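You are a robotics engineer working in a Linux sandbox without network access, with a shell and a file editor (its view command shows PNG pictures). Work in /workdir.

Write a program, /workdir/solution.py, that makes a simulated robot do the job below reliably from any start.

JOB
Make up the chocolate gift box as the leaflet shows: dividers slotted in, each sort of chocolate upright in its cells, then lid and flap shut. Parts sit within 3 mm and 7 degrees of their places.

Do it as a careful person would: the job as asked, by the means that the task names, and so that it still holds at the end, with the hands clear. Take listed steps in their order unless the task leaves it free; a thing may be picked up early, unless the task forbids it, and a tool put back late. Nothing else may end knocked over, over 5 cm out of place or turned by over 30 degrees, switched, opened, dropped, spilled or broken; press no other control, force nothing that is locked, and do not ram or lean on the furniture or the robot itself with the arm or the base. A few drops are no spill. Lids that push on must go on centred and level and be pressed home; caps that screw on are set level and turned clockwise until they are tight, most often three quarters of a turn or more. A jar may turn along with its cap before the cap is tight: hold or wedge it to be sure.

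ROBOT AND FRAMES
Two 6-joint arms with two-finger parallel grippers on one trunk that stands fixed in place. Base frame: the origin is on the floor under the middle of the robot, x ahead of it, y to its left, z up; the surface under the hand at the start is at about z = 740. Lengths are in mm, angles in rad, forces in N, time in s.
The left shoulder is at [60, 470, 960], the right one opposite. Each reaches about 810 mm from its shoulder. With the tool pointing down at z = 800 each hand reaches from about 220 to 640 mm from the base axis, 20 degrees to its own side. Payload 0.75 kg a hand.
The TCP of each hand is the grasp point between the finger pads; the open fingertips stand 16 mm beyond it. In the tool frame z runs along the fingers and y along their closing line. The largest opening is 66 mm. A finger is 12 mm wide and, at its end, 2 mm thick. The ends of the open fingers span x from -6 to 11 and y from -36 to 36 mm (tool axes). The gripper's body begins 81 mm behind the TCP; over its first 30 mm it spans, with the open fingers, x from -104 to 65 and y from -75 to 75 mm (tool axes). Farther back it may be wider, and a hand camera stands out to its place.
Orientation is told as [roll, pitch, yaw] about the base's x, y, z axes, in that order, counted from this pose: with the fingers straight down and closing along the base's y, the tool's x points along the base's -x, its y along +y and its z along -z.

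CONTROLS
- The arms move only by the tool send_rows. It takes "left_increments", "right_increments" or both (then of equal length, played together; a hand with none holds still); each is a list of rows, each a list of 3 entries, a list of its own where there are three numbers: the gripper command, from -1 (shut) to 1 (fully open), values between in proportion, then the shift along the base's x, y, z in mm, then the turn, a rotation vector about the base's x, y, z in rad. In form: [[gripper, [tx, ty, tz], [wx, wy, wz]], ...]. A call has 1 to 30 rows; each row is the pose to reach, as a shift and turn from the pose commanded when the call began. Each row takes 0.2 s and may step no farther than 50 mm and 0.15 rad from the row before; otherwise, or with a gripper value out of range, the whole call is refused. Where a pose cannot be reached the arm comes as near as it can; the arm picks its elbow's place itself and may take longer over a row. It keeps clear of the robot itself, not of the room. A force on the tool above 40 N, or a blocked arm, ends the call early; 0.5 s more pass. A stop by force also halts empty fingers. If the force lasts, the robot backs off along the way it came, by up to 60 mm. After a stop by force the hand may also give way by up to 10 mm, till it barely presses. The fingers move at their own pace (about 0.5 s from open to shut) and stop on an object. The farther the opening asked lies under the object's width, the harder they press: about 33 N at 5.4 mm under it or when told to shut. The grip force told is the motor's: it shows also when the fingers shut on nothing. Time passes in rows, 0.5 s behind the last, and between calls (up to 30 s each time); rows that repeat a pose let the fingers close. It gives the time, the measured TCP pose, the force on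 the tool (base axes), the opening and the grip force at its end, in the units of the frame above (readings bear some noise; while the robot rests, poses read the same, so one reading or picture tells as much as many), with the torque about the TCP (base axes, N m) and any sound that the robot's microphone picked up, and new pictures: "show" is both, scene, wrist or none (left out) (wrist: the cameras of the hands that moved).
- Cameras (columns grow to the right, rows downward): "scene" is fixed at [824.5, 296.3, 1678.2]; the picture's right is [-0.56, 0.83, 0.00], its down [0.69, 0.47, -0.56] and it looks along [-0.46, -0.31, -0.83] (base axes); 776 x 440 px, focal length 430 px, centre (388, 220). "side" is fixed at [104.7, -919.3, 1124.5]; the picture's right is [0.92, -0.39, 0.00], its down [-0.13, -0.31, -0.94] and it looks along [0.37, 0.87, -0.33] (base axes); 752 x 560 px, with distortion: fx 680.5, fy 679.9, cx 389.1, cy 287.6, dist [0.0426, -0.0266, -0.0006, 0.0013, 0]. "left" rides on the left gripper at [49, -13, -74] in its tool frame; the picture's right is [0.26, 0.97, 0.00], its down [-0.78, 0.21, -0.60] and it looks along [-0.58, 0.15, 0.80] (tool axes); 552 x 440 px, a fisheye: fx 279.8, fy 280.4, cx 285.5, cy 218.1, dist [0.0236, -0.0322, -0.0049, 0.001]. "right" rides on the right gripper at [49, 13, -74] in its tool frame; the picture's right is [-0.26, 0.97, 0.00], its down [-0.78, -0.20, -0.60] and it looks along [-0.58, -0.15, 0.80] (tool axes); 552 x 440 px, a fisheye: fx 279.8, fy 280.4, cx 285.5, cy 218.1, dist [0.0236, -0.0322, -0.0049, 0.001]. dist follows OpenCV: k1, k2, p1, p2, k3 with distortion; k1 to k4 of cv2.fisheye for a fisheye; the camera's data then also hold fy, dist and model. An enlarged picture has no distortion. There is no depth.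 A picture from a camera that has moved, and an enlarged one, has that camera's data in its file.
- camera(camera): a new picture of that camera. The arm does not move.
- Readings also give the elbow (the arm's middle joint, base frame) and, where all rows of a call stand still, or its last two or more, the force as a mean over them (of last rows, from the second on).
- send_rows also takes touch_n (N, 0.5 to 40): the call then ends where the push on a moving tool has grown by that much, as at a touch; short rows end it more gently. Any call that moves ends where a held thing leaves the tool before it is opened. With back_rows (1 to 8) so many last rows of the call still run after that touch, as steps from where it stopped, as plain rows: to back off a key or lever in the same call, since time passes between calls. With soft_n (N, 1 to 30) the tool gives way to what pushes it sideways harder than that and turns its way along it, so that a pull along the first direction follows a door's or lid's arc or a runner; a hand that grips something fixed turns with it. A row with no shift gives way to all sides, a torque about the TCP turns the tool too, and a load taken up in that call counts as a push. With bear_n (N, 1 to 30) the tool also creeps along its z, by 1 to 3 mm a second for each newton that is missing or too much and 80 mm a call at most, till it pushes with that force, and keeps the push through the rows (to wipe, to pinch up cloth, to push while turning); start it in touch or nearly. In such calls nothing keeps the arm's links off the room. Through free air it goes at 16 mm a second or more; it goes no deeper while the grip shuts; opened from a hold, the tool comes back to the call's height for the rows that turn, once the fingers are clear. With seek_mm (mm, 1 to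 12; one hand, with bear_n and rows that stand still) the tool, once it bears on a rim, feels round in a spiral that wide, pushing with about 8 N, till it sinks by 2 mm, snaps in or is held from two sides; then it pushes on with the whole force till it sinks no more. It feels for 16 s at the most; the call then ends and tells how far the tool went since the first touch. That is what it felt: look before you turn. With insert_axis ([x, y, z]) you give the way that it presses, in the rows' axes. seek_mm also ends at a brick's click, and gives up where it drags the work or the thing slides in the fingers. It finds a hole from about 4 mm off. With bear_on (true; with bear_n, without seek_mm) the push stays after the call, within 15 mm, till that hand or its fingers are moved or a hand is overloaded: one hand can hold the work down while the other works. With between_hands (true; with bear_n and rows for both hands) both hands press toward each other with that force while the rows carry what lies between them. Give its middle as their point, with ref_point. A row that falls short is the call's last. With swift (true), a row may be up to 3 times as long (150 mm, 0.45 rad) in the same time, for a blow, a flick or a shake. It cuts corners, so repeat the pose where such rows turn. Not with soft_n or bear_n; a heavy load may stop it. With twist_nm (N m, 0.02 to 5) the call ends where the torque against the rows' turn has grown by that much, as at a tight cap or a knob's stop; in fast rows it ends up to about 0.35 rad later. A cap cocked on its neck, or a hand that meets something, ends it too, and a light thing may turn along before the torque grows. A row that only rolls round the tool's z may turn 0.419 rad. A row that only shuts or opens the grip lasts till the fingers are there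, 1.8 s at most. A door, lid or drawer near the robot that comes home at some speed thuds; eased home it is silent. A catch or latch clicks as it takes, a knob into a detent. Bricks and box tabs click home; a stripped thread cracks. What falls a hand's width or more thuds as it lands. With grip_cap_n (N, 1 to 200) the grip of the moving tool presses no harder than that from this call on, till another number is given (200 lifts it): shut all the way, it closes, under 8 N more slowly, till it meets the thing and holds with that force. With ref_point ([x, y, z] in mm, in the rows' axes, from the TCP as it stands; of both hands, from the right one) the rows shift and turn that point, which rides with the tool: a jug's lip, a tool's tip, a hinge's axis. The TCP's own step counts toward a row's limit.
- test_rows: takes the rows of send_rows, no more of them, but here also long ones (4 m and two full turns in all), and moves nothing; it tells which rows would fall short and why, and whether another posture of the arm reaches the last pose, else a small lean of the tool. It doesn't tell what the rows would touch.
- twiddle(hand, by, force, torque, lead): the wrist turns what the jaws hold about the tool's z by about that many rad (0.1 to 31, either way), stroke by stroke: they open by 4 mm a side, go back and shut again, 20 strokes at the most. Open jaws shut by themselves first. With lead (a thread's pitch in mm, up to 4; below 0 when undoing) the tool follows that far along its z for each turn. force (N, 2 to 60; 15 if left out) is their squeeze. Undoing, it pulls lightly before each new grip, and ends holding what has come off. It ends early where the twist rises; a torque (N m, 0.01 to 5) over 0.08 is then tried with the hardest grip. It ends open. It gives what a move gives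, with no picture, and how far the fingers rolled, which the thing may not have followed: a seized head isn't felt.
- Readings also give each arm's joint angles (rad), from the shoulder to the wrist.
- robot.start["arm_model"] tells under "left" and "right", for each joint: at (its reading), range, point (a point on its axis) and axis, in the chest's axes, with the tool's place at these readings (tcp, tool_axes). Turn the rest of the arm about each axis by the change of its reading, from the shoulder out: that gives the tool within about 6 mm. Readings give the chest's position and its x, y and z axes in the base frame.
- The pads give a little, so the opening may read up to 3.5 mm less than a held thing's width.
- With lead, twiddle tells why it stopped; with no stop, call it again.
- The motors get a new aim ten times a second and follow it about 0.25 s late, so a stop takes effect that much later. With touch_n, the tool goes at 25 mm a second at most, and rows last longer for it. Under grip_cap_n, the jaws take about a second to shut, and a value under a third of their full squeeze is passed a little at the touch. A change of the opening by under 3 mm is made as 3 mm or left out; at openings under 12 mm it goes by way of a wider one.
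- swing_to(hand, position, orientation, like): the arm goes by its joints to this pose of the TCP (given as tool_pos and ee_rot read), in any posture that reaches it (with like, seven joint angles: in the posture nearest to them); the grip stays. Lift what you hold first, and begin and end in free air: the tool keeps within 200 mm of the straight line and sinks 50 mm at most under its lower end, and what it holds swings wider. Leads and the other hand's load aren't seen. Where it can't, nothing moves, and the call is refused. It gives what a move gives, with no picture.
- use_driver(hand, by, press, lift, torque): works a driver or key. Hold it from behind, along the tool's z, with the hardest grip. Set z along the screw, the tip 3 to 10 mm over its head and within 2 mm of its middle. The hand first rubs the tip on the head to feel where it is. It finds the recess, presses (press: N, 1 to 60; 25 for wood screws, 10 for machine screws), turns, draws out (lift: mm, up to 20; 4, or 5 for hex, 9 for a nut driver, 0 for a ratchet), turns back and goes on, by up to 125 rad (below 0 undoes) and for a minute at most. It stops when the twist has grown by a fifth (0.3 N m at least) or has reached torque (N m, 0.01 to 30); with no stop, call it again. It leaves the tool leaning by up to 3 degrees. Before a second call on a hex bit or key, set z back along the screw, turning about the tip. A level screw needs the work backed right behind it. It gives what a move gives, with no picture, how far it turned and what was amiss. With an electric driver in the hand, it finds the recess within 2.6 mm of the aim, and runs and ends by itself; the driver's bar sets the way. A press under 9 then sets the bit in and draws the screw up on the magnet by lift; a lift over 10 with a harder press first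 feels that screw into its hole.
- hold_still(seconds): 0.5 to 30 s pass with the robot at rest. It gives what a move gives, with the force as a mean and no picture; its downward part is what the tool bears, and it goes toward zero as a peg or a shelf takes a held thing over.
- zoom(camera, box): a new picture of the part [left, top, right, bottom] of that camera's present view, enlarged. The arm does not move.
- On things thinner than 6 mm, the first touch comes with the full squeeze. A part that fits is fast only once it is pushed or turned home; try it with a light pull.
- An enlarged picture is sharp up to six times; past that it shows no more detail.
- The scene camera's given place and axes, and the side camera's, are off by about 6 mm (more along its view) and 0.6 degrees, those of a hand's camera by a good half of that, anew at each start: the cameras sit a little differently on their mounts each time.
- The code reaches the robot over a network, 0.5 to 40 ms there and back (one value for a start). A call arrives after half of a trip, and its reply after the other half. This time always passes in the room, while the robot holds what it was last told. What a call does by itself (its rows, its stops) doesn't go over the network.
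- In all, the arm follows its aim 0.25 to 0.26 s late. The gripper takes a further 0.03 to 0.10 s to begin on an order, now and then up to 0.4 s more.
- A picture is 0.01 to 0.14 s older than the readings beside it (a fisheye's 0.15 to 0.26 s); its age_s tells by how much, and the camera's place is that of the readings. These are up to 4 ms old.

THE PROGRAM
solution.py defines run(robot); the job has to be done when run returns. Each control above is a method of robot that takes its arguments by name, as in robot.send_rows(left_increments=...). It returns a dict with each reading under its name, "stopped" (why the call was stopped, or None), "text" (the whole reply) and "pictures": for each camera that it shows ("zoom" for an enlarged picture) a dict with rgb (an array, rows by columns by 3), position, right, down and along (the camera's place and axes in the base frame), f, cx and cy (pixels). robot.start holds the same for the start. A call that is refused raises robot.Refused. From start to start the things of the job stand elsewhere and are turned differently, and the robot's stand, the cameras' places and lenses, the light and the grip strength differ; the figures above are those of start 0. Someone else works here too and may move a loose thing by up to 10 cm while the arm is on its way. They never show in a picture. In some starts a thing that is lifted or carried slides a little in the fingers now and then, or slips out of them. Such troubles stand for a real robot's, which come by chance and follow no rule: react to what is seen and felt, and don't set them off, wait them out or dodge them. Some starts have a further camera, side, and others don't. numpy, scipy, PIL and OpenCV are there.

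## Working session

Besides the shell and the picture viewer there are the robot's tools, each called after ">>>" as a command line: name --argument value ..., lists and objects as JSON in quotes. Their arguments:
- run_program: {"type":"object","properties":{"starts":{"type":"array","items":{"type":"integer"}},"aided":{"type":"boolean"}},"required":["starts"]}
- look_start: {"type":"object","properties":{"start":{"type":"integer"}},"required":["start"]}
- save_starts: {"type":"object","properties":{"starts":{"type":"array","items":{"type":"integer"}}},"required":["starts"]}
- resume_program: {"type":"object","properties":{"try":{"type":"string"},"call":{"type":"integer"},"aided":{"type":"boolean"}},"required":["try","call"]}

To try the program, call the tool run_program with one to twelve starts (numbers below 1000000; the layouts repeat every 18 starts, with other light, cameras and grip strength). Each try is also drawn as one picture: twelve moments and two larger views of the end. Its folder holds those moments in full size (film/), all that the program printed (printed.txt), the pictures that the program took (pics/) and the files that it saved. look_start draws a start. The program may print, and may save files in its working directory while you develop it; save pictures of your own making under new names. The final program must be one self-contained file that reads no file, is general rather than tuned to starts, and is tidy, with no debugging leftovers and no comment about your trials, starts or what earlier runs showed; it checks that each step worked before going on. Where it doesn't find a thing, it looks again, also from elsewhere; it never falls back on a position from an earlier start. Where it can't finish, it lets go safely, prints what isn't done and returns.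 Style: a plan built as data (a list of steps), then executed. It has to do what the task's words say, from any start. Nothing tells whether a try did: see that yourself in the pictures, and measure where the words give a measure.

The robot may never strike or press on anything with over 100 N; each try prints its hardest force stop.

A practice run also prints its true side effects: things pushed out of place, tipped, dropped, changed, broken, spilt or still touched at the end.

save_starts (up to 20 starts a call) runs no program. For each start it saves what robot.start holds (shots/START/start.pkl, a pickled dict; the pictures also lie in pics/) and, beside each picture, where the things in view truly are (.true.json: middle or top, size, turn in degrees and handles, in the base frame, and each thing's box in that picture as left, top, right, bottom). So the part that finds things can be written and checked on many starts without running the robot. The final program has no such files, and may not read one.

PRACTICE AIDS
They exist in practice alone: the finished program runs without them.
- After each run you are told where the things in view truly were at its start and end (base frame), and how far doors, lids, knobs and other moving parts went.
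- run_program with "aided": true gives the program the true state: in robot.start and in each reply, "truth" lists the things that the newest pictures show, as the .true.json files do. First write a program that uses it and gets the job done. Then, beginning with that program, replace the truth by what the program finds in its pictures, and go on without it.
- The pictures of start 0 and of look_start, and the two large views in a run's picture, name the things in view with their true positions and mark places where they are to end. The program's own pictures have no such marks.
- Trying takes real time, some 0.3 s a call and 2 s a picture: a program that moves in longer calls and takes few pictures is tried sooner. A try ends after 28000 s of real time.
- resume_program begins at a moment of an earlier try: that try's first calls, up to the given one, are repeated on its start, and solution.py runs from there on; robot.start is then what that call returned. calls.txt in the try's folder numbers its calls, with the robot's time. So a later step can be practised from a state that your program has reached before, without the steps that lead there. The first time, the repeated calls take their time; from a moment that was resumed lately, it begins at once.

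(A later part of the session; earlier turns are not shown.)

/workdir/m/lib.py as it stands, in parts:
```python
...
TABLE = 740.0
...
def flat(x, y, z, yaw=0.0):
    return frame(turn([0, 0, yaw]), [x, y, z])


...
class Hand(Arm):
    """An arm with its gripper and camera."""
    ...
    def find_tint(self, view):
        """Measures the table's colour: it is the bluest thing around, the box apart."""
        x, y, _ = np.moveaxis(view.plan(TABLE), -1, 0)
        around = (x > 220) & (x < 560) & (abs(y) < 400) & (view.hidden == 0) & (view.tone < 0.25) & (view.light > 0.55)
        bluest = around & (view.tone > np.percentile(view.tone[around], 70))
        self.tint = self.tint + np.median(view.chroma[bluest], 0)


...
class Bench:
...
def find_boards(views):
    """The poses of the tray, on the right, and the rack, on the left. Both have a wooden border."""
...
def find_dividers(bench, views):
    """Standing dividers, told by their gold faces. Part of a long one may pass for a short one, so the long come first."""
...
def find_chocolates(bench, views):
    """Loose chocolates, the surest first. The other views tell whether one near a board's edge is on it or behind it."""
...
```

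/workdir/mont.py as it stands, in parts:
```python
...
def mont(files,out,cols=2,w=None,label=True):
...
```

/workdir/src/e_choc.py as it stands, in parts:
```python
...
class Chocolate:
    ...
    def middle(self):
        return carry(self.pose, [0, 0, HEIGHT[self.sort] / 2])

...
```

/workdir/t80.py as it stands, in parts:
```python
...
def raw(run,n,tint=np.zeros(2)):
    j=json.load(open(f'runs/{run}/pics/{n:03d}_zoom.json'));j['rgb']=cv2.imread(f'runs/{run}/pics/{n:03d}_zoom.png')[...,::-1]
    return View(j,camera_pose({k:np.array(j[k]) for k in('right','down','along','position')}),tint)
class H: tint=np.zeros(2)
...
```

View /workdir/v/a.png

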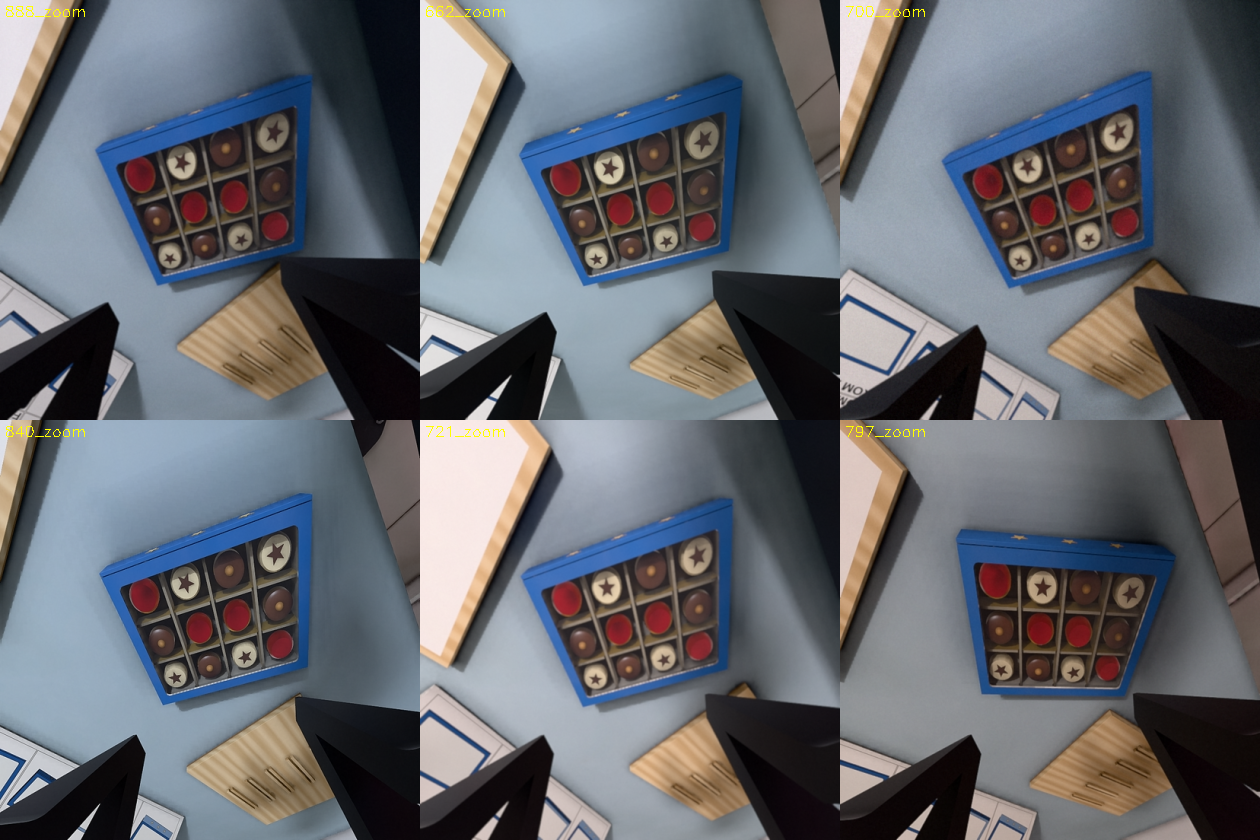

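```bash
cd /workdir && cp -r src src_047 && cp solution.py solution_047.py && for r in 217 224 301 302 303 304; do grep -c click runs/047_start$r/calls.txt; done; tail -3 runs/047_start304/calls.txt | cut -c1-200
```

```text
0
0
0
0
0
0
739 1480.2 s zoom
740 1487.4 s send_rows
741 1488.4 s send_rows
```

>>> run_program --starts '[305,306,307,308,309,310,311,312,313,314,315,316]'

```text
start 305: the simulator could not run this start; take another

start 306: the program ran to its end; ended at 1657 s after 791 calls; force stops 0; side effects: none; picture: runs/048_start306/film.png
truly, at the start (base frame, mm): chocolate gift box middle [475.0, 34.0, 757.0], turned -80.0 degrees; long divider middle [532.0, 323.0, 766.0], turned -93.0 degrees; long divider middle [491.0, 326.0, 766.0], turned -93.0 degrees; short divider middle [449.0, 328.0, 766.0], turned -93.0 degrees; short divider middle [407.0, 330.0, 766.0], turned -93.0 degrees; short divider middle [365.0, 332.0, 766.0], turned -93.0 degrees; foiled chocolate middle [636.0, -387.0, 753.0], turned -88.0 degrees; star chocolate middle [476.0, -288.0, 767.0], turned 47.0 degrees; nut chocolate middle [491.0, -343.0, 767.0], turned 0.0 degrees; star chocolate middle [287.0, -111.0, 752.0], turned 23.0 degrees; nut chocolate middle [426.0, -252.0, 767.0], turned -105.0 degrees; foiled chocolate middle [310.0, -347.0, 753.0], turned 58.0 degrees; foiled chocolate middle [296.0, -467.0, 753.0], turned 146.0 degrees; nut chocolate middle [575.0, -321.0, 752.0], turned 78.0 degrees; star chocolate middle [382.0, -315.0, 767.0], turned 129.0 degrees; nut chocolate middle [278.0, -242.0, 752.0], turned -123.0 degrees
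truly, at the end (base frame, mm): chocolate gift box middle [344.0, 15.0, 757.0], turned -30.0 degrees; long divider middle [334.0, -3.0, 755.0], turned -30.0 degrees; long divider middle [354.0, 32.0, 755.0], turned -30.0 degrees; short divider middle [309.0, 35.0, 755.0], turned -120.0 degrees; short divider middle [344.0, 15.0, 755.0], turned -120.0 degrees; short divider middle [379.0, -5.0, 755.0], turned 60.0 degrees; foiled chocolate middle [376.0, -51.0, 757.0], turned -2.0 degrees; star chocolate middle [418.0, 20.0, 756.0], turned -43.0 degrees; nut chocolate middle [397.0, -17.0, 756.0], turned -90.0 degrees; star chocolate middle [340.0, -31.0, 756.0], turned -172.0 degrees; nut chocolate middle [383.0, 41.0, 756.0], turned -75.0 degrees; foiled chocolate middle [311.0, 82.0, 757.0], turned 13.0 degrees; foiled chocolate middle [362.0, 5.0, 757.0], turned 171.0 degrees; nut chocolate middle [305.0, -11.0, 756.0], turned 77.0 degrees; star chocolate middle [269.0, 10.0, 756.0], turned 129.0 degrees; nut chocolate middle [291.0, 47.0, 756.0], turned 25.0 degrees
The box is made up and shut.

start 307: the program ran to its end; ended at 1644 s after 620 calls; force stops 0; side effects: none; picture: runs/048_start307/film.png
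truly, at the start (base frame, mm): chocolate gift box middle [395.0, 68.0, 757.0], turned 39.0 degrees; long divider middle [489.0, 336.0, 766.0], turned -87.0 degrees; long divider middle [447.0, 334.0, 766.0], turned -87.0 degrees; short divider middle [405.0, 331.0, 766.0], turned -87.0 degrees; short divider middle [363.0, 329.0, 766.0], turned -87.0 degrees; short divider middle [321.0, 326.0, 766.0], turned -87.0 degrees; foiled chocolate middle [469.0, -172.0, 768.0], turned -134.0 degrees; star chocolate middle [291.0, -282.0, 767.0], turned -54.0 degrees; nut chocolate middle [250.0, -331.0, 752.0], turned -154.0 degrees; star chocolate middle [324.0, -105.0, 767.0], turned -47.0 degrees; nut chocolate middle [436.0, -376.0, 753.0], turned 179.0 degrees; foiled chocolate middle [388.0, -277.0, 768.0], turned -32.0 degrees; foiled chocolate middle [294.0, -334.0, 768.0], turned -4.0 degrees; nut chocolate middle [443.0, -249.0, 767.0], turned -56.0 degrees; star chocolate middle [509.0, -328.0, 767.0], turned 39.0 degrees; nut chocolate middle [266.0, -160.0, 753.0], turned 89.0 degrees
truly, at the end (base frame, mm): chocolate gift box middle [344.0, -52.0, 775.0], turned -11.0 degrees; long divider middle [340.0, -72.0, 774.0], turned -11.0 degrees; long divider middle [349.0, -32.0, 771.0], turned -11.0 degrees; short divider middle [305.0, -44.0, 767.0], turned -102.0 degrees; short divider middle [344.0, -52.0, 773.0], turned 78.0 degrees; short divider middle [384.0, -60.0, 778.0], turned 78.0 degrees; foiled chocolate middle [390.0, -97.0, 786.0], turned -26.0 degrees; star chocolate middle [291.0, -282.0, 767.0], turned -54.0 degrees; nut chocolate middle [250.0, -331.0, 752.0], turned -154.0 degrees; star chocolate middle [329.0, -2.0, 766.0], turned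 59.0 degrees; nut chocolate middle [436.0, -376.0, 753.0], turned 179.0 degrees; foiled chocolate middle [388.0, -277.0, 768.0], turned -32.0 degrees; foiled chocolate middle [294.0, -334.0, 768.0], turned -4.0 degrees; nut chocolate middle [339.0, -211.0, 767.0], turned -85.0 degrees; star chocolate middle [509.0, -328.0, 767.0], turned 39.0 degrees; nut chocolate middle [266.0, -160.0, 753.0], turned 89.0 degrees
pack chocolate 3: the right arm stopped: stopped in row 15 (right hand): the held thing left the tool; the commanded pose is now the measured one
pack chocolate 3: the chocolate is not in the hand
pack chocolate 3: the box isn't where it was
pack chocolate 3: the box isn't where it was
pack chocolate 3: the box isn't where it was
pack chocolate 3: the foil chocolate isn't where it was
Not done: pack chocolate 3, pack chocolate 4, pack chocolate 5, pack chocolate 6, pack chocolate 7, pack chocolate 8, pack chocolate 9, pack chocolate 10, pack chocolate 11, pack chocolate 12, inspect the box, shut the lid, shut the flap

start 308: the program did not end by itself; ended at 153 s after 63 calls; force stops 0; side effects: none; picture: runs/048_start308/film.png
truly, at the start (base frame, mm): chocolate gift box middle [465.0, 182.0, 757.0], turned -119.0 degrees; long divider middle [530.0, 445.0, 766.0], turned -96.0 degrees; long divider middle [488.0, 449.0, 766.0], turned -96.0 degrees; short divider middle [447.0, 453.0, 766.0], turned -96.0 degrees; short divider middle [405.0, 458.0, 766.0], turned -96.0 degrees; short divider middle [363.0, 462.0, 766.0], turned -96.0 degrees; foiled chocolate middle [489.0, -71.0, 768.0], turned 70.0 degrees; star chocolate middle [300.0, -144.0, 753.0], turned -91.0 degrees; nut chocolate middle [456.0, -149.0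, 767.0], turned 44.0 degrees; star chocolate middle [361.0, -31.0, 767.0], turned -15.0 degrees; nut chocolate middle [514.0, -27.0, 767.0], turned -90.0 degrees; foiled chocolate middle [324.0, -217.0, 753.0], turned 24.0 degrees; foiled chocolate middle [406.0, -118.0, 768.0], turned 59.0 degrees; nut chocolate middle [468.0, -206.0, 767.0], turned 131.0 degrees; star chocolate middle [584.0, -181.0, 752.0], turned 72.0 degrees; nut chocolate middle [413.0, 87.0, 752.0], turned -65.0 degrees
truly, at the end (base frame, mm): chocolate gift box middle [465.0, 182.0, 757.0], turned -119.0 degrees; long divider middle [530.0, 445.0, 766.0], turned -96.0 degrees; long divider middle [488.0, 449.0, 766.0], turned -96.0 degrees; short divider middle [447.0, 453.0, 766.0], turned -96.0 degrees; short divider middle [405.0, 458.0, 766.0], turned -96.0 degrees; short divider middle [363.0, 462.0, 766.0], turned -96.0 degrees; foiled chocolate middle [489.0, -71.0, 768.0], turned 70.0 degrees; star chocolate middle [300.0, -144.0, 753.0], turned -91.0 degrees; nut chocolate middle [456.0, -149.0, 767.0], turned 44.0 degrees; star chocolate middle [361.0, -31.0, 767.0], turned -15.0 degrees; nut chocolate middle [514.0, -27.0, 767.0], turned -90.0 degrees; foiled chocolate middle [324.0, -217.0, 753.0], turned 24.0 degrees; foiled chocolate middle [406.0, -118.0, 768.0], turned 59.0 degrees; nut chocolate middle [468.0, -206.0, 767.0], turned 131.0 degrees; star chocolate middle [584.0, -181.0, 752.0], turned 72.0 degrees; nut chocolate middle [413.0, 87.0, 752.0], turned -65.0 degrees

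start 309: the program ran to its end; ended at 1463 s after 654 calls; force stops 0; side effects: none; picture: runs/048_start309/film.png
truly, at the start (base frame, mm): chocolate gift box middle [481.0, 5.0, 757.0], turned 111.0 degrees; long divider middle [594.0, 266.0, 766.0], turned -92.0 degrees; long divider middle [552.0, 268.0, 766.0], turned -92.0 degrees; short divider middle [510.0, 269.0, 766.0], turned -92.0 degrees; short divider middle [468.0, 271.0, 766.0], turned -92.0 degrees; short divider middle [426.0, 272.0, 766.0], turned -92.0 degrees; foiled chocolate middle [397.0, -148.0, 768.0], turned -178.0 degrees; star chocolate middle [499.0, -271.0, 767.0], turned 63.0 degrees; nut chocolate middle [360.0, -411.0, 752.0], turned 116.0 degrees; star chocolate middle [446.0, -157.0, 767.0], turned -104.0 degrees; nut chocolate middle [440.0, -241.0, 767.0], turned -76.0 degrees; foiled chocolate middle [558.0, -252.0, 768.0], turned -48.0 degrees; foiled chocolate middle [367.0, -311.0, 753.0], turned 113.0 degrees; nut chocolate middle [479.0, -350.0, 767.0], turned 162.0 degrees; star chocolate middle [650.0, -240.0, 753.0], turned 105.0 degrees; nut chocolate middle [618.0, -432.0, 753.0], turned -163.0 degrees
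truly, at the end (base frame, mm): chocolate gift box middle [349.0, 13.0, 757.0], turned -30.0 degrees; long divider middle [339.0, -4.0, 755.0], turned -30.0 degrees; long divider middle [359.0, 31.0, 755.0], turned -30.0 degrees; short divider middle [314.0, 33.0, 755.0], turned -120.0 degrees; short divider middle [349.0, 13.0, 755.0], turned -120.0 degrees; short divider middle [384.0, -7.0, 755.0], turned 60.0 degrees; foiled chocolate middle [316.0, 80.0, 757.0], turned -28.0 degrees; star chocolate middle [422.0, 18.0, 756.0], turned 64.0 degrees; nut chocolate middle [402.0, -19.0, 756.0], turned 72.0 degrees; star chocolate middle [351.0, 59.0, 756.0], turned -103.0 degrees; nut chocolate middle [387.0, 39.0, 756.0], turned -165.0 degrees; foiled chocolate middle [382.0, -53.0, 757.0], turned 13.0 degrees; foiled chocolate middle [367.0, 3.0, 757.0], turned 114.0 degrees; nut chocolate middle [295.0, 43.0, 756.0], turned 163.0 degrees; star chocolate middle [347.0, -33.0, 756.0], turned 110.0 degrees; nut chocolate middle [311.0, -13.0, 756.0], turned -82.0 degrees
The box is made up and shut.

start 310: the program ran to its end; ended at 1446 s after 626 calls; force stops 0; side effects: none; picture: runs/048_start310/film.png
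truly, at the start (base frame, mm): chocolate gift box middle [446.0, 55.0, 757.0], turned -23.0 degrees; long divider middle [578.0, 360.0, 766.0], turned -106.0 degrees; long divider middle [538.0, 371.0, 766.0], turned -106.0 degrees; short divider middle [497.0, 382.0, 766.0], turned -106.0 degrees; short divider middle [457.0, 393.0, 766.0], turned -106.0 degrees; short divider middle [416.0, 405.0, 766.0], turned -106.0 degrees; foiled chocolate middle [403.0, -204.0, 768.0], turned -19.0 degrees; star chocolate middle [362.0, -267.0, 752.0], turned 88.0 degrees; nut chocolate middle [349.0, -356.0, 752.0], turned -25.0 degrees; star chocolate middle [477.0, -86.0, 767.0], turned -133.0 degrees; nut chocolate middle [618.0, -92.0, 767.0], turned -173.0 degrees; foiled chocolate middle [614.0, -243.0, 768.0], turned -171.0 degrees; foiled chocolate middle [474.0, -302.0, 768.0], turned -90.0 degrees; nut chocolate middle [543.0, -291.0, 767.0], turned -3.0 degrees; star chocolate middle [423.0, -310.0, 767.0], turned 119.0 degrees; nut chocolate middle [532.0, -109.0, 767.0], turned 79.0 degrees
truly, at the end (base frame, mm): chocolate gift box middle [341.0, 26.0, 757.0], turned -28.0 degrees; long divider middle [331.0, 9.0, 755.0], turned 152.0 degrees; long divider middle [351.0, 45.0, 755.0], turned 152.0 degrees; short divider middle [305.0, 45.0, 755.0], turned 62.0 degrees; short divider middle [341.0, 26.0, 755.0], turned 62.0 degrees; short divider middle [377.0, 7.0, 755.0], turned 62.0 degrees; foiled chocolate middle [305.0, 92.0, 757.0], turned -17.0 degrees; star chocolate middle [415.0, 35.0, 756.0], turned 104.0 degrees; nut chocolate middle [304.0, 0.0, 756.0], turned 67.0 degrees; star chocolate middle [343.0, 72.0, 756.0], turned -11.0 degrees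; nut chocolate middle [287.0, 56.0, 756.0], turned -96.0 degrees; foiled chocolate middle [359.0, 16.0, 757.0], turned 176.0 degrees; foiled chocolate middle [322.0, 37.0, 757.0], turned -178.0 degrees; nut chocolate middle [395.0, -2.0, 756.0], turned -1.0 degrees; star chocolate middle [340.0, -19.0, 756.0], turned -179.0 degrees; nut chocolate middle [377.0, 52.0, 756.0], turned 111.0 degrees
pack chocolate 4: the star chocolate isn't where it was
The box is made up and shut.

start 311: the program ran to its end; ended at 1595 s after 728 calls; force stops 0; side effects: none; picture: runs/048_start311/film.png
truly, at the start (base frame, mm): chocolate gift box middle [409.0, 64.0, 757.0], turned 6.0 degrees; long divider middle [536.0, 306.0, 766.0], turned -103.0 degrees; long divider middle [496.0, 316.0, 766.0], turned -103.0 degrees; short divider middle [455.0, 325.0, 766.0], turned -103.0 degrees; short divider middle [414.0, 335.0, 766.0], turned -103.0 degrees; short divider middle [373.0, 344.0, 766.0], turned -103.0 degrees; foiled chocolate middle [262.0, -239.0, 754.0], turned -72.0 degrees; star chocolate middle [318.0, -400.0, 752.0], turned 163.0 degrees; nut chocolate middle [295.0, -311.0, 752.0], turned 32.0 degrees; star chocolate middle [512.0, -239.0, 767.0], turned -91.0 degrees; nut chocolate middle [436.0, -205.0, 767.0], turned 81.0 degrees; foiled chocolate middle [440.0, -304.0, 768.0], turned 71.0 degrees; foiled chocolate middle [587.0, -279.0, 753.0], turned 91.0 degrees; nut chocolate middle [507.0, -328.0, 767.0], turned 24.0 degrees; star chocolate middle [606.0, -356.0, 753.0], turned -92.0 degrees; nut chocolate middle [450.0, -79.0, 752.0], turned 46.0 degrees
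truly, at the end (base frame, mm): chocolate gift box middle [357.0, 56.0, 757.0], turned -31.0 degrees; long divider middle [347.0, 39.0, 755.0], turned -31.0 degrees; long divider middle [367.0, 73.0, 755.0], turned -31.0 degrees; short divider middle [323.0, 77.0, 755.0], turned -121.0 degrees; short divider middle [357.0, 56.0, 755.0], turned 59.0 degrees; short divider middle [392.0, 35.0, 755.0], turned 59.0 degrees; foiled chocolate middle [339.0, 67.0, 757.0], turned 26.0 degrees; star chocolate middle [431.0, 60.0, 756.0], turned -17.0 degrees; nut chocolate middle [306.0, 87.0, 756.0], turned 32.0 degrees; star chocolate middle [361.0, 101.0, 756.0], turned -91.0 degrees; nut chocolate middle [396.0, 79.0, 756.0], turned 141.0 degrees; foiled chocolate middle [326.0, 122.0, 757.0], turned 101.0 degrees; foiled chocolate middle [389.0, -10.0, 757.0], turned -114.0 degrees; nut chocolate middle [409.0, 25.0, 756.0], turned -68.0 degrees; star chocolate middle [354.0, 9.0, 756.0], turned -35.0 degrees; nut chocolate middle [318.0, 31.0, 756.0], turned 160.0 degrees
The box is made up and shut.

start 312: the simulator could not run this start; take another

start 313: the simulator could not run this start; take another

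start 314: the program did not end by itself; ended at 158 s after 65 calls; force stops 0; side effects: none; picture: runs/048_start314/film.png
truly, at the start (base frame, mm): chocolate gift box middle [402.0, 124.0, 757.0], turned 48.0 degrees; long divider middle [529.0, 446.0, 766.0], turned -84.0 degrees; long divider middle [487.0, 441.0, 766.0], turned -84.0 degrees; short divider middle [445.0, 437.0, 766.0], turned -84.0 degrees; short divider middle [403.0, 433.0, 766.0], turned -84.0 degrees; short divider middle [362.0, 429.0, 766.0], turned -84.0 degrees; foiled chocolate middle [508.0, -94.0, 768.0], turned -161.0 degrees; star chocolate middle [531.0, -261.0, 767.0], turned -179.0 degrees; nut chocolate middle [576.0, -263.0, 752.0], turned 145.0 degrees; star chocolate middle [475.0, -348.0, 753.0], turned 175.0 degrees; nut chocolate middle [558.0, -77.0, 767.0], turned 38.0 degrees; foiled chocolate middle [320.0, -257.0, 753.0], turned -32.0 degrees; foiled chocolate middle [587.0, -210.0, 753.0], turned 63.0 degrees; nut chocolate middle [548.0, -148.0, 767.0], turned -82.0 degrees; star chocolate middle [468.0, -234.0, 767.0], turned 12.0 degrees; nut chocolate middle [403.0, -7.0, 753.0], turned 7.0 degrees
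truly, at the end (base frame, mm): chocolate gift box middle [402.0, 124.0, 757.0], turned 48.0 degrees; long divider middle [529.0, 446.0, 766.0], turned -84.0 degrees; long divider middle [487.0, 441.0, 766.0], turned -84.0 degrees; short divider middle [445.0, 437.0, 766.0], turned -84.0 degrees; short divider middle [403.0, 433.0, 766.0], turned -84.0 degrees; short divider middle [362.0, 429.0, 766.0], turned -84.0 degrees; foiled chocolate middle [508.0, -94.0, 768.0], turned -161.0 degrees; star chocolate middle [531.0, -261.0, 767.0], turned -179.0 degrees; nut chocolate middle [576.0, -263.0, 752.0], turned 145.0 degrees; star chocolate middle [475.0, -348.0, 753.0], turned 175.0 degrees; nut chocolate middle [558.0, -77.0, 767.0], turned 38.0 degrees; foiled chocolate middle [320.0, -257.0, 753.0], turned -32.0 degrees; foiled chocolate middle [587.0, -210.0, 753.0], turned 63.0 degrees; nut chocolate middle [548.0, -148.0, 767.0], turned -82.0 degrees; star chocolate middle [468.0, -234.0, 767.0], turned 12.0 degrees; nut chocolate middle [403.0, -7.0, 753.0], turned 7.0 degrees

start 315: the program ran to its end; ended at 1711 s after 752 calls; force stops 0; side effects: none; picture: runs/048_start315/film.png
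truly, at the start (base frame, mm): chocolate gift box middle [515.0, 105.0, 757.0], turned 83.0 degrees; long divider middle [582.0, 415.0, 766.0], turned -96.0 degrees; long divider middle [541.0, 419.0, 766.0], turned -96.0 degrees; short divider middle [499.0, 424.0, 766.0], turned -96.0 degrees; short divider middle [457.0, 429.0, 766.0], turned -96.0 degrees; short divider middle [415.0, 433.0, 766.0], turned -96.0 degrees; foiled chocolate middle [500.0, -154.0, 768.0], turned -139.0 degrees; star chocolate middle [670.0, -248.0, 752.0], turned -110.0 degrees; nut chocolate middle [403.0, -230.0, 767.0], turned 145.0 degrees; star chocolate middle [433.0, -154.0, 767.0], turned -87.0 degrees; nut chocolate middle [484.0, -53.0, 767.0], turned -37.0 degrees; foiled chocolate middle [571.0, -265.0, 768.0], turned -106.0 degrees; foiled chocolate middle [558.0, -163.0, 768.0], turned -166.0 degrees; nut chocolate middle [633.0, -173.0, 752.0], turned -94.0 degrees; star chocolate middle [352.0, -258.0, 752.0], turned 110.0 degrees; nut chocolate middle [387.0, -12.0, 754.0], turned 180.0 degrees
truly, at the end (base frame, mm): chocolate gift box middle [346.0, 124.0, 757.0], turned -20.0 degrees; long divider middle [339.0, 105.0, 755.0], turned 159.0 degrees; long divider middle [353.0, 143.0, 755.0], turned 159.0 degrees; short divider middle [309.0, 138.0, 755.0], turned 70.0 degrees; short divider middle [346.0, 124.0, 755.0], turned 70.0 degrees; short divider middle [384.0, 110.0, 755.0], turned 70.0 degrees; foiled chocolate middle [302.0, 185.0, 757.0], turned 154.0 degrees; star chocolate middle [352.0, 79.0, 756.0], turned 45.0 degrees; nut chocolate middle [288.0, 146.0, 756.0], turned 156.0 degrees; star chocolate middle [342.0, 169.0, 756.0], turned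 58.0 degrees; nut chocolate middle [381.0, 156.0, 756.0], turned 48.0 degrees; foiled chocolate middle [365.0, 117.0, 757.0], turned -50.0 degrees; foiled chocolate middle [328.0, 132.0, 757.0], turned -97.0 degrees; nut chocolate middle [313.0, 93.0, 756.0], turned -10.0 degrees; star chocolate middle [417.0, 141.0, 756.0], turned -180.0 degrees; nut chocolate middle [403.0, 103.0, 756.0], turned -95.0 degrees
The box is made up and shut.

start 316: the program ran to its end; ended at 1477 s after 689 calls; force stops 0; side effects: none; picture: runs/048_start316/film.png
truly, at the start (base frame, mm): chocolate gift box middle [432.0, 30.0, 757.0], turned 27.0 degrees; long divider middle [543.0, 342.0, 766.0], turned -89.0 degrees; long divider middle [501.0, 341.0, 766.0], turned -89.0 degrees; short divider middle [459.0, 340.0, 766.0], turned -89.0 degrees; short divider middle [417.0, 340.0, 766.0], turned -89.0 degrees; short divider middle [375.0, 339.0, 766.0], turned -89.0 degrees; foiled chocolate middle [508.0, -224.0, 768.0], turned 177.0 degrees; star chocolate middle [533.0, -324.0, 767.0], turned -126.0 degrees; nut chocolate middle [345.0, -296.0, 767.0], turned 11.0 degrees; star chocolate middle [392.0, -144.0, 767.0], turned -89.0 degrees; nut chocolate middle [442.0, -178.0, 767.0], turned 42.0 degrees; foiled chocolate middle [386.0, -392.0, 768.0], turned 56.0 degrees; foiled chocolate middle [483.0, -372.0, 768.0], turned -180.0 degrees; nut chocolate middle [593.0, -279.0, 753.0], turned -94.0 degrees; star chocolate middle [292.0, -288.0, 752.0], turned -83.0 degrees; nut chocolate middle [604.0, -155.0, 753.0], turned 89.0 degrees
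truly, at the end (base frame, mm): chocolate gift box middle [351.0, 24.0, 757.0], turned -29.0 degrees; long divider middle [341.0, 7.0, 755.0], turned -29.0 degrees; long divider middle [361.0, 42.0, 755.0], turned -29.0 degrees; short divider middle [315.0, 44.0, 755.0], turned -119.0 degrees; short divider middle [351.0, 24.0, 755.0], turned -119.0 degrees; short divider middle [386.0, 4.0, 755.0], turned -119.0 degrees; foiled chocolate middle [333.0, 34.0, 757.0], turned 87.0 degrees; star chocolate middle [348.0, -22.0, 756.0], turned -127.0 degrees; nut chocolate middle [297.0, 54.0, 756.0], turned 101.0 degrees; star chocolate middle [353.0, 70.0, 756.0], turned -13.0 degrees; nut chocolate middle [388.0, 50.0, 756.0], turned 87.0 degrees; foiled chocolate middle [367.0, 14.0, 757.0], turned 56.0 degrees; foiled chocolate middle [384.0, -42.0, 757.0], turned -180.0 degrees; nut chocolate middle [313.0, -2.0, 756.0], turned 26.0 degrees; star chocolate middle [278.0, 19.0, 756.0], turned -83.0 degrees; nut chocolate middle [403.0, -7.0, 756.0], turned -70.0 degrees
The box is made up and shut.
```

```bash
cd /workdir; for r in 305 308 312 313 314; do echo "== $r"; ls runs/048_start$r 2>&1 | tr '\n' ' '; cat runs/048_start$r/printed.txt 2>/dev/null| tail -5; tail -4 runs/048_start$r/calls.txt 2>/dev/null; done; free -m; df -h /workdir /tmp | cat; du -sh runs; dmesg 2>/dev/null | tail -5; cat /sys/fs/cgroup/memory.events /sys/fs/cgroup/memory.max /sys/fs/cgroup/memory.peak 2>/dev/null; ps aux --sort=-rss | head -5 | cut -c1-200
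```

```text
== 305
pics printed.txt solution.py == 308
calls.txt film film.png pics printed.txt solution.py 60 148.8 s send_rows
61 148.8 s zoom
62 152.7 s send_rows
63 152.8 s zoom
== 312
pics printed.txt solution.py == 313
pics printed.txt solution.py == 314
calls.txt film film.png pics printed.txt solution.py 62 151.7 s send_rows
63 151.7 s zoom
64 158.3 s send_rows
65 158.3 s zoom
               total        used        free      shared  buff/cache   available
Mem:            3984         390        3476          13         355        3593
Swap:              0           0           0
Filesystem      Size  Used Avail Use% Mounted on
/dev/vda        252G  7.2G   74G   9% /
/dev/vda        252G  7.2G   74G   9% /
4.6G	runs
USER       PID %CPU %MEM    VSZ   RSS TTY      STAT START   TIME COMMAND
root         1  0.3  0.3  67344 14912 ?        S<Ll Dec29   3:42 /process_api --firecracker-init --addr 0.0.0.0:2024 --max-ws-buffer-size 32768 --block-local-connections --log-vsock-port 5002 --contro
agent    11590  0.0  0.1   7112  4220 ?        R    14:26   0:00 ps aux --sort=-rss
agent    11592  0.0  0.0   7696  3256 ?        S    14:26   0:00 cut -c1-200
```

```bash
cd /workdir && cat src/c_view.py && sed -n 60,126p src/f_hand.py
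```

```text
# ------------------------------------------------------------------ pictures and edge fitting

FINE_REACH = 3.5


class View:
    """An enlarged picture, with the best estimate of the camera's pose."""

    def __init__(self, picture, pose, tint):
        self.rgb = cv2.GaussianBlur(picture["rgb"].astype(np.float32), (0, 0), 0.7)
        self.focal, self.centre = picture["f"], np.array([picture["cx"], picture["cy"]])
        self.size = np.array(self.rgb.shape[1::-1])
        self.pose = pose
        self.hidden = np.zeros(self.rgb.shape[:2], np.float32)
        red, green, blue = np.moveaxis(self.rgb, -1, 0)
        self.tone = (blue - red) / (blue + red + 12)            # blue high, gold low
        self.gilt = (blue - 0.7 * green) / 100                  # the same, but true to edges beside dark parts
        self.colour = self.rgb / 128
        self.light = np.sqrt(self.rgb.mean(-1) / 255)
        logs = np.log(self.rgb + 4)
        self.chroma = logs[..., ::2] - logs[..., 1:2] - np.float32(tint)    # red and blue over green; table: zero
        self.yellow = -self.chroma[..., 1]
        self.ruddy = self.chroma[..., 0] - 0.15 * self.yellow

    @cached_property
    def outlines(self):
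        """For each colour of a chocolate, an image that rises or changes at its outline."""
        return {"cocoa": ramp(self.ruddy, 0.6, 0.15), "red": ramp(self.ruddy, 1.3, 0.5),
                "cream": np.dstack([self.light, self.chroma]), "orange": 2 * ramp(self.light, 0.8, 0.3)}

    def pixel(self, seen):
        """Pixels of points given in the camera's frame."""
        return seen[..., :2] / np.maximum(seen[..., 2:], 3.0) * self.focal + self.centre

    def spot(self, points):
        return self.pixel(carry(inv(self.pose), points))

    def ray(self, pixels):
        return np.concatenate([(pixels - self.centre) / self.focal, np.ones_like(pixels[..., :1])], -1)

    def ground(self, pixels, height):
        """Where the pixels' rays meet a level plane."""
        rays = self.ray(np.asarray(pixels, float)) @ self.pose[:3, :3].T
        return self.pose[:3, 3] + rays * (height - self.pose[2, 3]) / np.minimum(rays[..., 2:], -1e-3)

    def plan(self, height):
        """Where each pixel's ray meets a level plane."""
        return self.ground(np.stack(np.meshgrid(*map(np.arange, self.size)), -1), height)

    def clear(self, pixels):
        inside = ((pixels > 3) & (pixels < self.size - 4)).all(-1)
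        return inside & (sample(self.hidden, pixels) < 0.1)

    def hide(self, seen):
        """Marks the outline of these points, in the camera's frame, as covered."""
        if (seen[:, 2] > 3).any():
            outline = np.clip(self.pixel(seen), -2e4, 2e4).astype(np.int32)
            cv2.fillConvexPoly(self.hidden, cv2.convexHull(outline), 1.0)

    def without(self, shapes):
        """The same picture with more things, given by their corners, marked as covered."""
        view = copy(self)
        view.hidden = self.hidden.copy()
        for corners in shapes:
            view.hide(carry(inv(self.pose), corners))
        return view


def ramp(values, low, high):
    return np.clip((values - low) / (high - low), 0, 1)


def sample(image, pixels):
    if pixels.size == 0:
        return np.zeros(pixels.shape[:-1] + image.shape[2:], np.float32)
    grid = pixels.reshape(len(pixels), -1, 2).astype(np.float32)
    values = cv2.remap(image, grid, None, cv2.INTER_LINEAR, borderMode=cv2.BORDER_REPLICATE)
    return values.reshape(pixels.shape[:-1] + image.shape[2:])


def steepest(profiles, offsets, reach):
    """Where each profile rises most (or changes most, if in colour), favouring the middle, and by how much."""
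    rise, offsets = profiles[:, 4:] - profiles[:, :-4], offsets[2:-2]
    if rise.ndim == 3:
        rise = np.tanh(3 * norm(rise, axis=2)) / 3
    best = (rise * np.exp(-0.5 * (offsets / reach) ** 2))[:, 1:-1].argmax(1) + 1
    rows = np.arange(len(best))
    before, peak, after = rise[rows, best - 1], rise[rows, best], rise[rows, best + 1]
    fine = np.clip(0.5 * (before - after) / np.minimum(before - 2 * peak + after, -1e-6), -1, 1)
    return offsets[best] + 0.5 * fine, peak


@dataclass
class Edges:
    """Points on a model's edges, with the places where a picture shows them."""
    view: View
    points: np.ndarray
    pixels: np.ndarray
    normals: np.ndarray
    expected: int

    def misses(self, pose):
        """In pixels, or in units of 0.6 mm where those are larger."""
        seen = carry(pose, self.points)
        grain = np.maximum(0.6 * self.view.focal / seen[:, 2].clip(15), 1)
        return ((self.view.pixel(seen) - self.pixels) * self.normals).sum(1) / grain

    def agreeing(self, pose):
        return int((abs(self.misses(pose)) < 1.2).sum())


def outline(view, pose, corners, spacing=3.0):
    """Points on the outline of a convex shape, their pixels and the outward normals there."""
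    pixels = view.pixel(carry(pose, corners))
    hull = cv2.convexHull(pixels.astype(np.float32), returnPoints=False)[:, 0]
    ahead = np.roll(hull, -1)
    sides = pixels[ahead] - pixels[hull]
    run = np.r_[0, np.cumsum(norm(sides, axis=1))]
    side, share = np.divmod(np.interp(np.arange(0.5, run[-1], spacing), run, np.arange(len(run))), 1)
    side = side.astype(int)
    points = corners[hull[side]] + (corners[ahead[side]] - corners[hull[side]]) * share[:, None]
    return points, view.pixel(carry(pose, points)), unit(sides[side, ::-1] * [1, -1])


def find_edges(view, image, points, pixels, normals, reach, least):
    """Looks along each normal for the place where the image rises."""
    offsets = np.arange(-reach - 2, reach + 2.01, 0.5)
    profiles = sample(image, pixels[:, None] + normals[:, None] * offsets[:, None])
    offset, rise = steepest(profiles, offsets, reach)
    found = rise > least
    return Edges(view, points[found], (pixels + normals * offset[:, None])[found], normals[found], len(points))


def fit(place, find, spread, reaches):
    """Fits parameters so that models lie on their edges.

    place(x) gives the models' poses in their cameras, and find(poses, reach) their edges; spread is
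    how far each parameter may be off. Returns the parameters, their uncertainty and the edges.
    """
    spread = np.asarray(spread, float)
    x = np.zeros(len(spread))
    for reach in reaches:
        found = find(place(x * spread), reach)
        scale = max(0.5, reach / 8)

        def misses(x):
            return np.concatenate([edges.misses(pose) for edges, pose in zip(found, place(x * spread))]) / scale

        gaps = misses(x)
        slopes = np.stack([(misses(x + 1e-3 * way) - gaps) / 1e-3 for way in np.eye(len(x))], 1)
        step = np.zeros(len(x))
        for stage in (3, 2, 1, 1, 1, 1):
            weights = 0.3 / (1 + ((gaps + slopes @ step) / stage) ** 2)
            certainty = slopes.T @ (slopes * weights[:, None]) + np.eye(len(x))
            step = -np.linalg.solve(certainty, slopes.T @ (gaps * weights) + x)
        x += step
    return x * spread, np.sqrt(np.diag(inv(certainty))) * spread, found


def narrowing(reach):
    """Search reaches in pixels, from wide to fine."""
    reaches = [FINE_REACH, 3.0]
    while reaches[0] < reach:
        reaches.insert(0, min(reaches[0] * 1.7, reach))
    return reaches[:1] + reaches
        picture = robot.start["pictures"][name]
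        self.lens = inv(self.read) @ camera_pose(picture)           # the camera in the tool
        self.fisheye = picture["f"], np.array([picture["cx"], picture["cy"]]), picture["rgb"].shape[1::-1]
        self.tint = np.zeros(2)                                     # the table's colour in this camera
        self.doubt = 0.0                                            # how far it may be from where it is thought to be
        self.take(None)

    def take(self, thing, pose=None, balls=np.zeros((0, 4))):
        """Notes what the hand holds, its pose in the tool, and its shape as balls."""
        self.held, self.hold, self.held_balls = thing, pose, balls

    def balls(self, opening=None):
        load = [] if self.held is None else [np.c_[carry(self.hold, self.held_balls[:, :3]), self.held_balls[:, 3]]]
        return np.vstack([finger_balls(self.width if opening is None else opening), BODY, *load]) + [0, 0, 0, self.doubt]

    def blocks(self, pose):
        """The gripper as obstacles for the other hand."""
        wide = self.width / 2 + 32
        return [(pose, block, False) for block in (*BODY_BLOCKS, np.array([[-23, -wide, -80], [21, wide, TIP]]))]

    def shapes(self):
        """The gripper as convex pieces, in the tool's frame."""
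        return ([finger_corners(side, self.width, FINGER[k:k + 2]) for side in (-1, 1) for k in range(len(FINGER) - 1)]
                + [block_corners(block) for block in BODY_BLOCKS])

    def look(self, points):
        """An enlarged picture that holds as much of these points as the camera sees."""
        seen = carry(inv(self.pose @ self.lens), points)
        window = np.clip(seen[:, :2] / np.maximum(seen[:, 2:], 1), [-1.05, -1.3], [1.05, 0.75])
        corners = np.array(list(product(*np.transpose([window.min(0) - 0.03, window.max(0) + 0.03]))))
        focal, centre, size = self.fisheye
        far = np.maximum(norm(corners, axis=1, keepdims=True), 1e-6)
        corners = (corners / far * np.arctan(far) * focal + centre).reshape(2, 2, 2)
        low, high = [corners[0, :, 0].max(), corners[:, 0, 1].max()], [corners[1, :, 0].min(), corners[:, 1, 1].min()]
        half = np.maximum(np.subtract(high, low) / 2, 30)
        middle = np.clip(np.add(low, high) / 2, half, size - half)
        reply = self.robot.zoom(camera=self.name, box=np.r_[middle - half, middle + half].round().tolist())
        view = View(reply["pictures"]["zoom"], self.pose @ self.lens, self.tint)
        for shape in self.shapes()[:9]:
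            view.hide(carry(inv(self.lens), shape))
        view.hidden = cv2.dilate(view.hidden, np.ones((5, 5), np.uint8))
        return view

    def find_lens(self):
        """Measures where the camera sits, from the outline of the open fingertips."""
        view = self.look(carry(self.pose, [[x, y, 10] for x in (-25, 25) for y in (-60, 60)]))

        def find(poses, reach):
            tips = [outline(view, poses[0], finger_corners(side, self.width, FINGER[:2])) for side in (-1, 1)]
            points, pixels, normals = map(np.vstack, zip(*tips))
            free = points[:, 2] > FINGER[1, 0] + 0.01
            return [find_edges(view, view.light, points[free], pixels[free], normals[free], reach, 0.06)]

        def place(x):
            return [inv(shifted(self.lens, x))]

        shift, _, found = fit(place, find, [5, 5, 5], [40, 30] + narrowing(25))
        if share_agreeing(found, place(shift)) < 0.6:
            raise Trouble(f"the {self.name} fingertips don't stand out in the picture")
        self.lens = shifted(self.lens, shift)

    def find_tint(self, view):
        """Measures the table's colour: it is the bluest thing around, the box apart."""
        x, y, _ = np.moveaxis(view.plan(TABLE), -1, 0)
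        around = (x > 220) & (x < 560) & (abs(y) < 400) & (view.hidden == 0) & (view.tone < 0.25) & (view.light > 0.55)
        bluest = around & (view.tone > np.percentile(view.tone[around], 70))
        self.tint = self.tint + np.median(view.chroma[bluest], 0)
```

```bash
cd /workdir && cat t80.py; python3 - <<'EOF'
import glob,cv2,collections,os
for r in ('048_start308','048_start314'):
    fs=sorted(glob.glob(f'/workdir/runs/{r}/pics/*_zoom.png'))
    print(r,[cv2.imread(f).shape[:2] for f in fs][-15:])
for r in sorted(glob.glob('/workdir/runs/048_*')):
    fs=glob.glob(r+'/pics/*');t=[os.path.getmtime(f) for f in fs+[r+'/solution.py']]
    import time
    print(r[-3:],len(fs),time.strftime('%H:%M:%S',time.gmtime(min(t))),time.strftime('%H:%M:%S',time.gmtime(max(t))))
EOF
grep -n "\.rgb\|\.gilt\|\.colour\b\|\.chroma\|\.outlines\|\.tone\|\.plan(" src/*.py | cut -c1-170
```

```text
exec(open('off.py').read())
import json
def raw(run,n,tint=np.zeros(2)):
    j=json.load(open(f'runs/{run}/pics/{n:03d}_zoom.json'));j['rgb']=cv2.imread(f'runs/{run}/pics/{n:03d}_zoom.png')[...,::-1]
    return View(j,camera_pose({k:np.array(j[k]) for k in('right','down','along','position')}),tint)
class H: tint=np.zeros(2)
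if __name__=='__main__':
    for n in (11,14,16,22,26,30):
        h=H();v=raw('040_start217',n);Hand.find_tint(h,v);print(n,v.pose[:3,3],(h.tint*100).round())
048_start308 [(552, 552), (552, 552), (552, 552), (552, 552), (552, 552), (552, 552), (552, 552), (552, 552), (552, 552), (552, 552), (552, 552), (552, 552), (552, 552), (552, 552), (552, 552)]
048_start314 [(552, 552), (552, 552), (552, 552), (552, 552), (552, 552), (552, 552), (552, 552), (552, 552), (552, 552), (552, 552), (552, 552), (552, 552), (552, 552), (552, 552), (552, 552)]
305 60 00:00:00 13:48:37
306 384 00:00:00 13:48:21
307 420 00:00:00 13:48:50
308 60 00:00:00 13:48:21
309 332 00:00:00 13:48:36
310 380 00:00:00 13:48:54
311 338 00:00:00 13:48:20
312 60 00:00:00 13:48:37
313 60 00:00:00 13:48:33
314 60 00:00:00 13:48:22
315 338 00:00:00 13:48:53
316 348 00:00:00 13:48:54
src/c_view.py:12:        self.rgb = cv2.GaussianBlur(picture["rgb"].astype(np.float32), (0, 0), 0.7)
src/c_view.py:14:        self.size = np.array(self.rgb.shape[1::-1])
src/c_view.py:16:        self.hidden = np.zeros(self.rgb.shape[:2], np.float32)
src/c_view.py:17:        red, green, blue = np.moveaxis(self.rgb, -1, 0)
src/c_view.py:18:        self.tone = (blue - red) / (blue + red + 12)            # blue high, gold low
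src/c_view.py:19:        self.gilt = (blue - 0.7 * green) / 100                  # the same, but true to edges beside dark parts
src/c_view.py:20:        self.colour = self.rgb / 128
src/c_view.py:21:        self.light = np.sqrt(self.rgb.mean(-1) / 255)
src/c_view.py:22:        logs = np.log(self.rgb + 4)
src/c_view.py:23:        self.chroma = logs[..., ::2] - logs[..., 1:2] - np.float32(tint)    # red and blue over green; table: zero
src/c_view.py:24:        self.yellow = -self.chroma[..., 1]
src/c_view.py:25:        self.ruddy = self.chroma[..., 0] - 0.15 * self.yellow
src/c_view.py:31:                "cream": np.dstack([self.light, self.chroma]), "orange": 2 * ramp(self.light, 0.8, 0.3)}
src/d_solids.py:24:        tone = self.tones[block, entries[rows, block].argmax(1)]
src/d_solids.py:89:    shown, image = step != 0, view.gilt if GOLD in model.tones else view.tone
src/d_solids.py:91:        shown, image = shown | (abs(jump) > 4) & (GOLD in model.tones), view.colour
src/d_solids.py:136:    blue = ((view.tone > 0.33) & (view.hidden == 0)).astype(np.uint8)
src/e_choc.py:130:    pieces = [piece for piece in layers(sort, pose) if piece[0] in view.outlines]
src/e_choc.py:137:        kinds = [(view.outlines[colour], shown)]
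src/e_choc.py:140:            kinds = [(view.outlines[colour], shown & ~inner)] + [(view.colour, inner)] * (sort != "nut")
src/e_choc.py:141:        found += [find_edges(view, view.colour if fine else image, points[where], pixels[where], normals[where], reach, 0.06)
src/e_choc.py:147:        found.append(find_edges(view, view.colour, points[inner], pixels[inner], normals[inner], reach, 0.035))
src/f_hand.py:123:        x, y, _ = np.moveaxis(view.plan(TABLE), -1, 0)
src/f_hand.py:124:        around = (x > 220) & (x < 560) & (abs(y) < 400) & (view.hidden == 0) & (view.tone < 0.25) & (view.light > 0.55)
src/f_hand.py:125:        bluest = around & (view.tone > np.percentile(view.tone[around], 70))
src/f_hand.py:126:        self.tint = self.tint + np.median(view.chroma[bluest], 0)
src/m_lid.py:13:    return np.mean(np.where(view.clear(pixels), sample(view.tone, pixels) > 0.2, 0.5))
```

```bash
cd /workdir && cat > t90.py <<'EOF'
import resource,sys,time
exec(open('t80.py').read().split("if __name__")[0])
rss=lambda t:print(t,resource.getrusage(resource.RUSAGE_SELF).ru_maxrss//1024,'MB',round(time.process_time(),1),'s')
rss('base')
run='048_start308';ns=sorted(int(os.path.basename(f).split('_')[0]) for f in glob.glob(f'runs/{run}/pics/*_zoom.png'))
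h=H();Hand.find_tint(h,raw(run,ns[3]))
if 'Album' in globals():
    views=Album()
    for n in ns[-15:]: views.add(raw(run,n,h.tint))
else: views=[raw(run,n,h.tint) for n in ns[-15:]]
rss('views');b=Bench(box=flat(465,182,TABLE,np.radians(-119)))
b.boards=find_boards(views);rss('boards');b.dividers=find_dividers(b,views);rss('div');c=find_chocolates(b,views);rss('choc')
print(len(b.dividers),[(e.sort,*e.middle.round().astype(int).tolist()) for e in c])
EOF
python3 t90.py; ls runs/048_start307/pics/*zoom.png | wc -l; grep -n "zoom" runs/048_start307/calls.txt | awk '{printf "%s ", $1}' | sed 's/[0-9]*://g'
```

```text
base 93 MB 0.5 s
views 364 MB 0.9 s
boards 394 MB 1.8 s
div 394 MB 2.5 s
choc 614 MB 18.9 s
5 [('nut', 470, -159, 767), ('foil', 421, -135, 768), ('nut', 463, -226, 752), ('nut', 489, -215, 767), ('nut', 515, -38, 767), ('star', 566, -328, 752), ('foil', 497, -86, 768), ('foil', 479, -44, 768), ('foil', 333, -222, 754), ('nut', 418, 93, 754), ('foil', 401, -123, 768), ('foil', 336, -72, 768), ('foil', 475, -74, 768), ('nut', 506, -7, 767), ('foil', 357, -89, 768), ('star', 356, -21, 768), ('foil', 318, -248, 754), ('star', 607, -335, 752), ('star', 377, -42, 768), ('nut', 385, 51, 754), ('star', 604, -190, 752), ('nut', 434, -181, 767), ('foil', 384, -85, 768), ('nut', 408, 60, 752), ('star', 350, -50, 768), ('star', 304, -139, 754), ('foil', 456, -109, 768), ('star', 311, -162, 768), ('star', 289, -184, 754), ('star', 565, -207, 752), ('star', 592, -167, 752)]
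206
4 6 9 11 13 17 19 21 24 29 31 34 36 38 40 42 44 46 49 51 53 55 57 59 61 64 69 81 85 95 98 99 102 103 106 107 109 110 112 113 117 127 130 131 133 134 136 137 141 142 148 149 153 154 156 157 162 174 177 178 183 184 186 187 189 190 192 193 198 207 210 211 213 214 217 218 222 223 225 226 230 239 242 243 247 248 250 251 257 258 260 261 266 274 276 287 291 296 299 313 315 323 330 332 334 336 338 340 342 345 348 350 352 355 357 359 361 364 368 370 378 382 384 386 388 390 392 394 396 399 401 403 405 407 409 411 413 417 419 428 435 443 445 453 456 459 461 463 465 467 469 471 474 476 479 481 483 485 487 489 491 494 498 500 503 505 507 509 511 513 515 517 520 522 524 526 528 530 532 535 539 541 544 547 550 552 554 556 558 560 562 564 566 569 573 575 577 579 581 583 586 590 592 606 608 618 
```

```bash
cd /workdir && python3 mont.py v/a.png 3 430 runs/048_start307/film/0[5-9]* runs/048_start307/film/1[01]* && cat mont.py | head -20; ls runs/048_start307/pics/*zoom.png | sed 's/.*\///;s/_zoom.png//' | tr '\n' ' '
```

```text
import sys,cv2,numpy as np
def mont(files,out,cols=2,w=None,label=True):
    ims=[cv2.imread(f) if isinstance(f,str) else f for f in files]
    if w: ims=[cv2.resize(i,(w,int(i.shape[0]*w/i.shape[1])),interpolation=cv2.INTER_AREA if i.shape[1]>w else cv2.INTER_CUBIC) for i in ims]
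    W=max(i.shape[1] for i in ims)
    rows=[]
    for k in range(0,len(ims),cols):
        H=max(i.shape[0] for i in ims[k:k+cols])
        row=np.zeros((H,W*cols,3),np.uint8)
        for j,i in enumerate(ims[k:k+cols]):
            i=i.copy()
            if label and isinstance(files[k+j],str): cv2.putText(i,files[k+j].split('/')[-1][:-4],(4,16),0,.5,(0,255,255),1)
            row[:i.shape[0],j*W:j*W+i.shape[1]]=i
        rows.append(row)
    cv2.imwrite(out,np.vstack(rows))
if __name__=='__main__':
    mont(sys.argv[4:],sys.argv[1],int(sys.argv[2]),int(sys.argv[3]) or None)
005 007 011 014 016 022 025 028 032 039 042 047 049 052 054 057 060 063 067 070 072 075 077 080 083 086 092 106 111 122 126 127 130 131 134 135 137 138 141 142 146 157 161 162 164 165 167 168 172 173 180 181 185 186 188 189 195 208 211 212 217 218 220 221 224 225 227 228 233 243 246 247 250 251 254 255 259 260 262 263 268 277 280 281 286 287 289 290 296 297 299 300 306 314 316 328 332 338 341 356 358 366 374 376 378 380 382 384 387 390 393 395 397 400 403 405 407 410 415 417 425 429 431 434 436 438 440 442 444 447 449 452 454 456 458 460 462 467 469 478 485 494 496 504 507 511 513 515 517 519 521 523 526 528 532 534 536 538 540 542 544 547 552 554 557 559 561 563 565 567 569 571 575 577 579 581 583 585 587 590 595 597 600 603 606 608 610 612 615 617 619 621 623 626 630 632 634 636 638 640 644 648 650 664 666 677 
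```

```bash
cd /workdir && cat > rs.py <<'EOF'
# python3 rs.py RUN cols width n... : montage of an unaided run's zoom pictures
import sys
from mont import mont
mont([f'runs/{sys.argv[1]}/pics/{int(n):03d}_zoom.png' for n in sys.argv[4:]],'v/a.png',int(sys.argv[2]),int(sys.argv[3]))
EOF
python3 rs.py 048_start307 4 330 341 356 358 366 374 415 417 425 429 431 467 469
```

```text
(no output)
```

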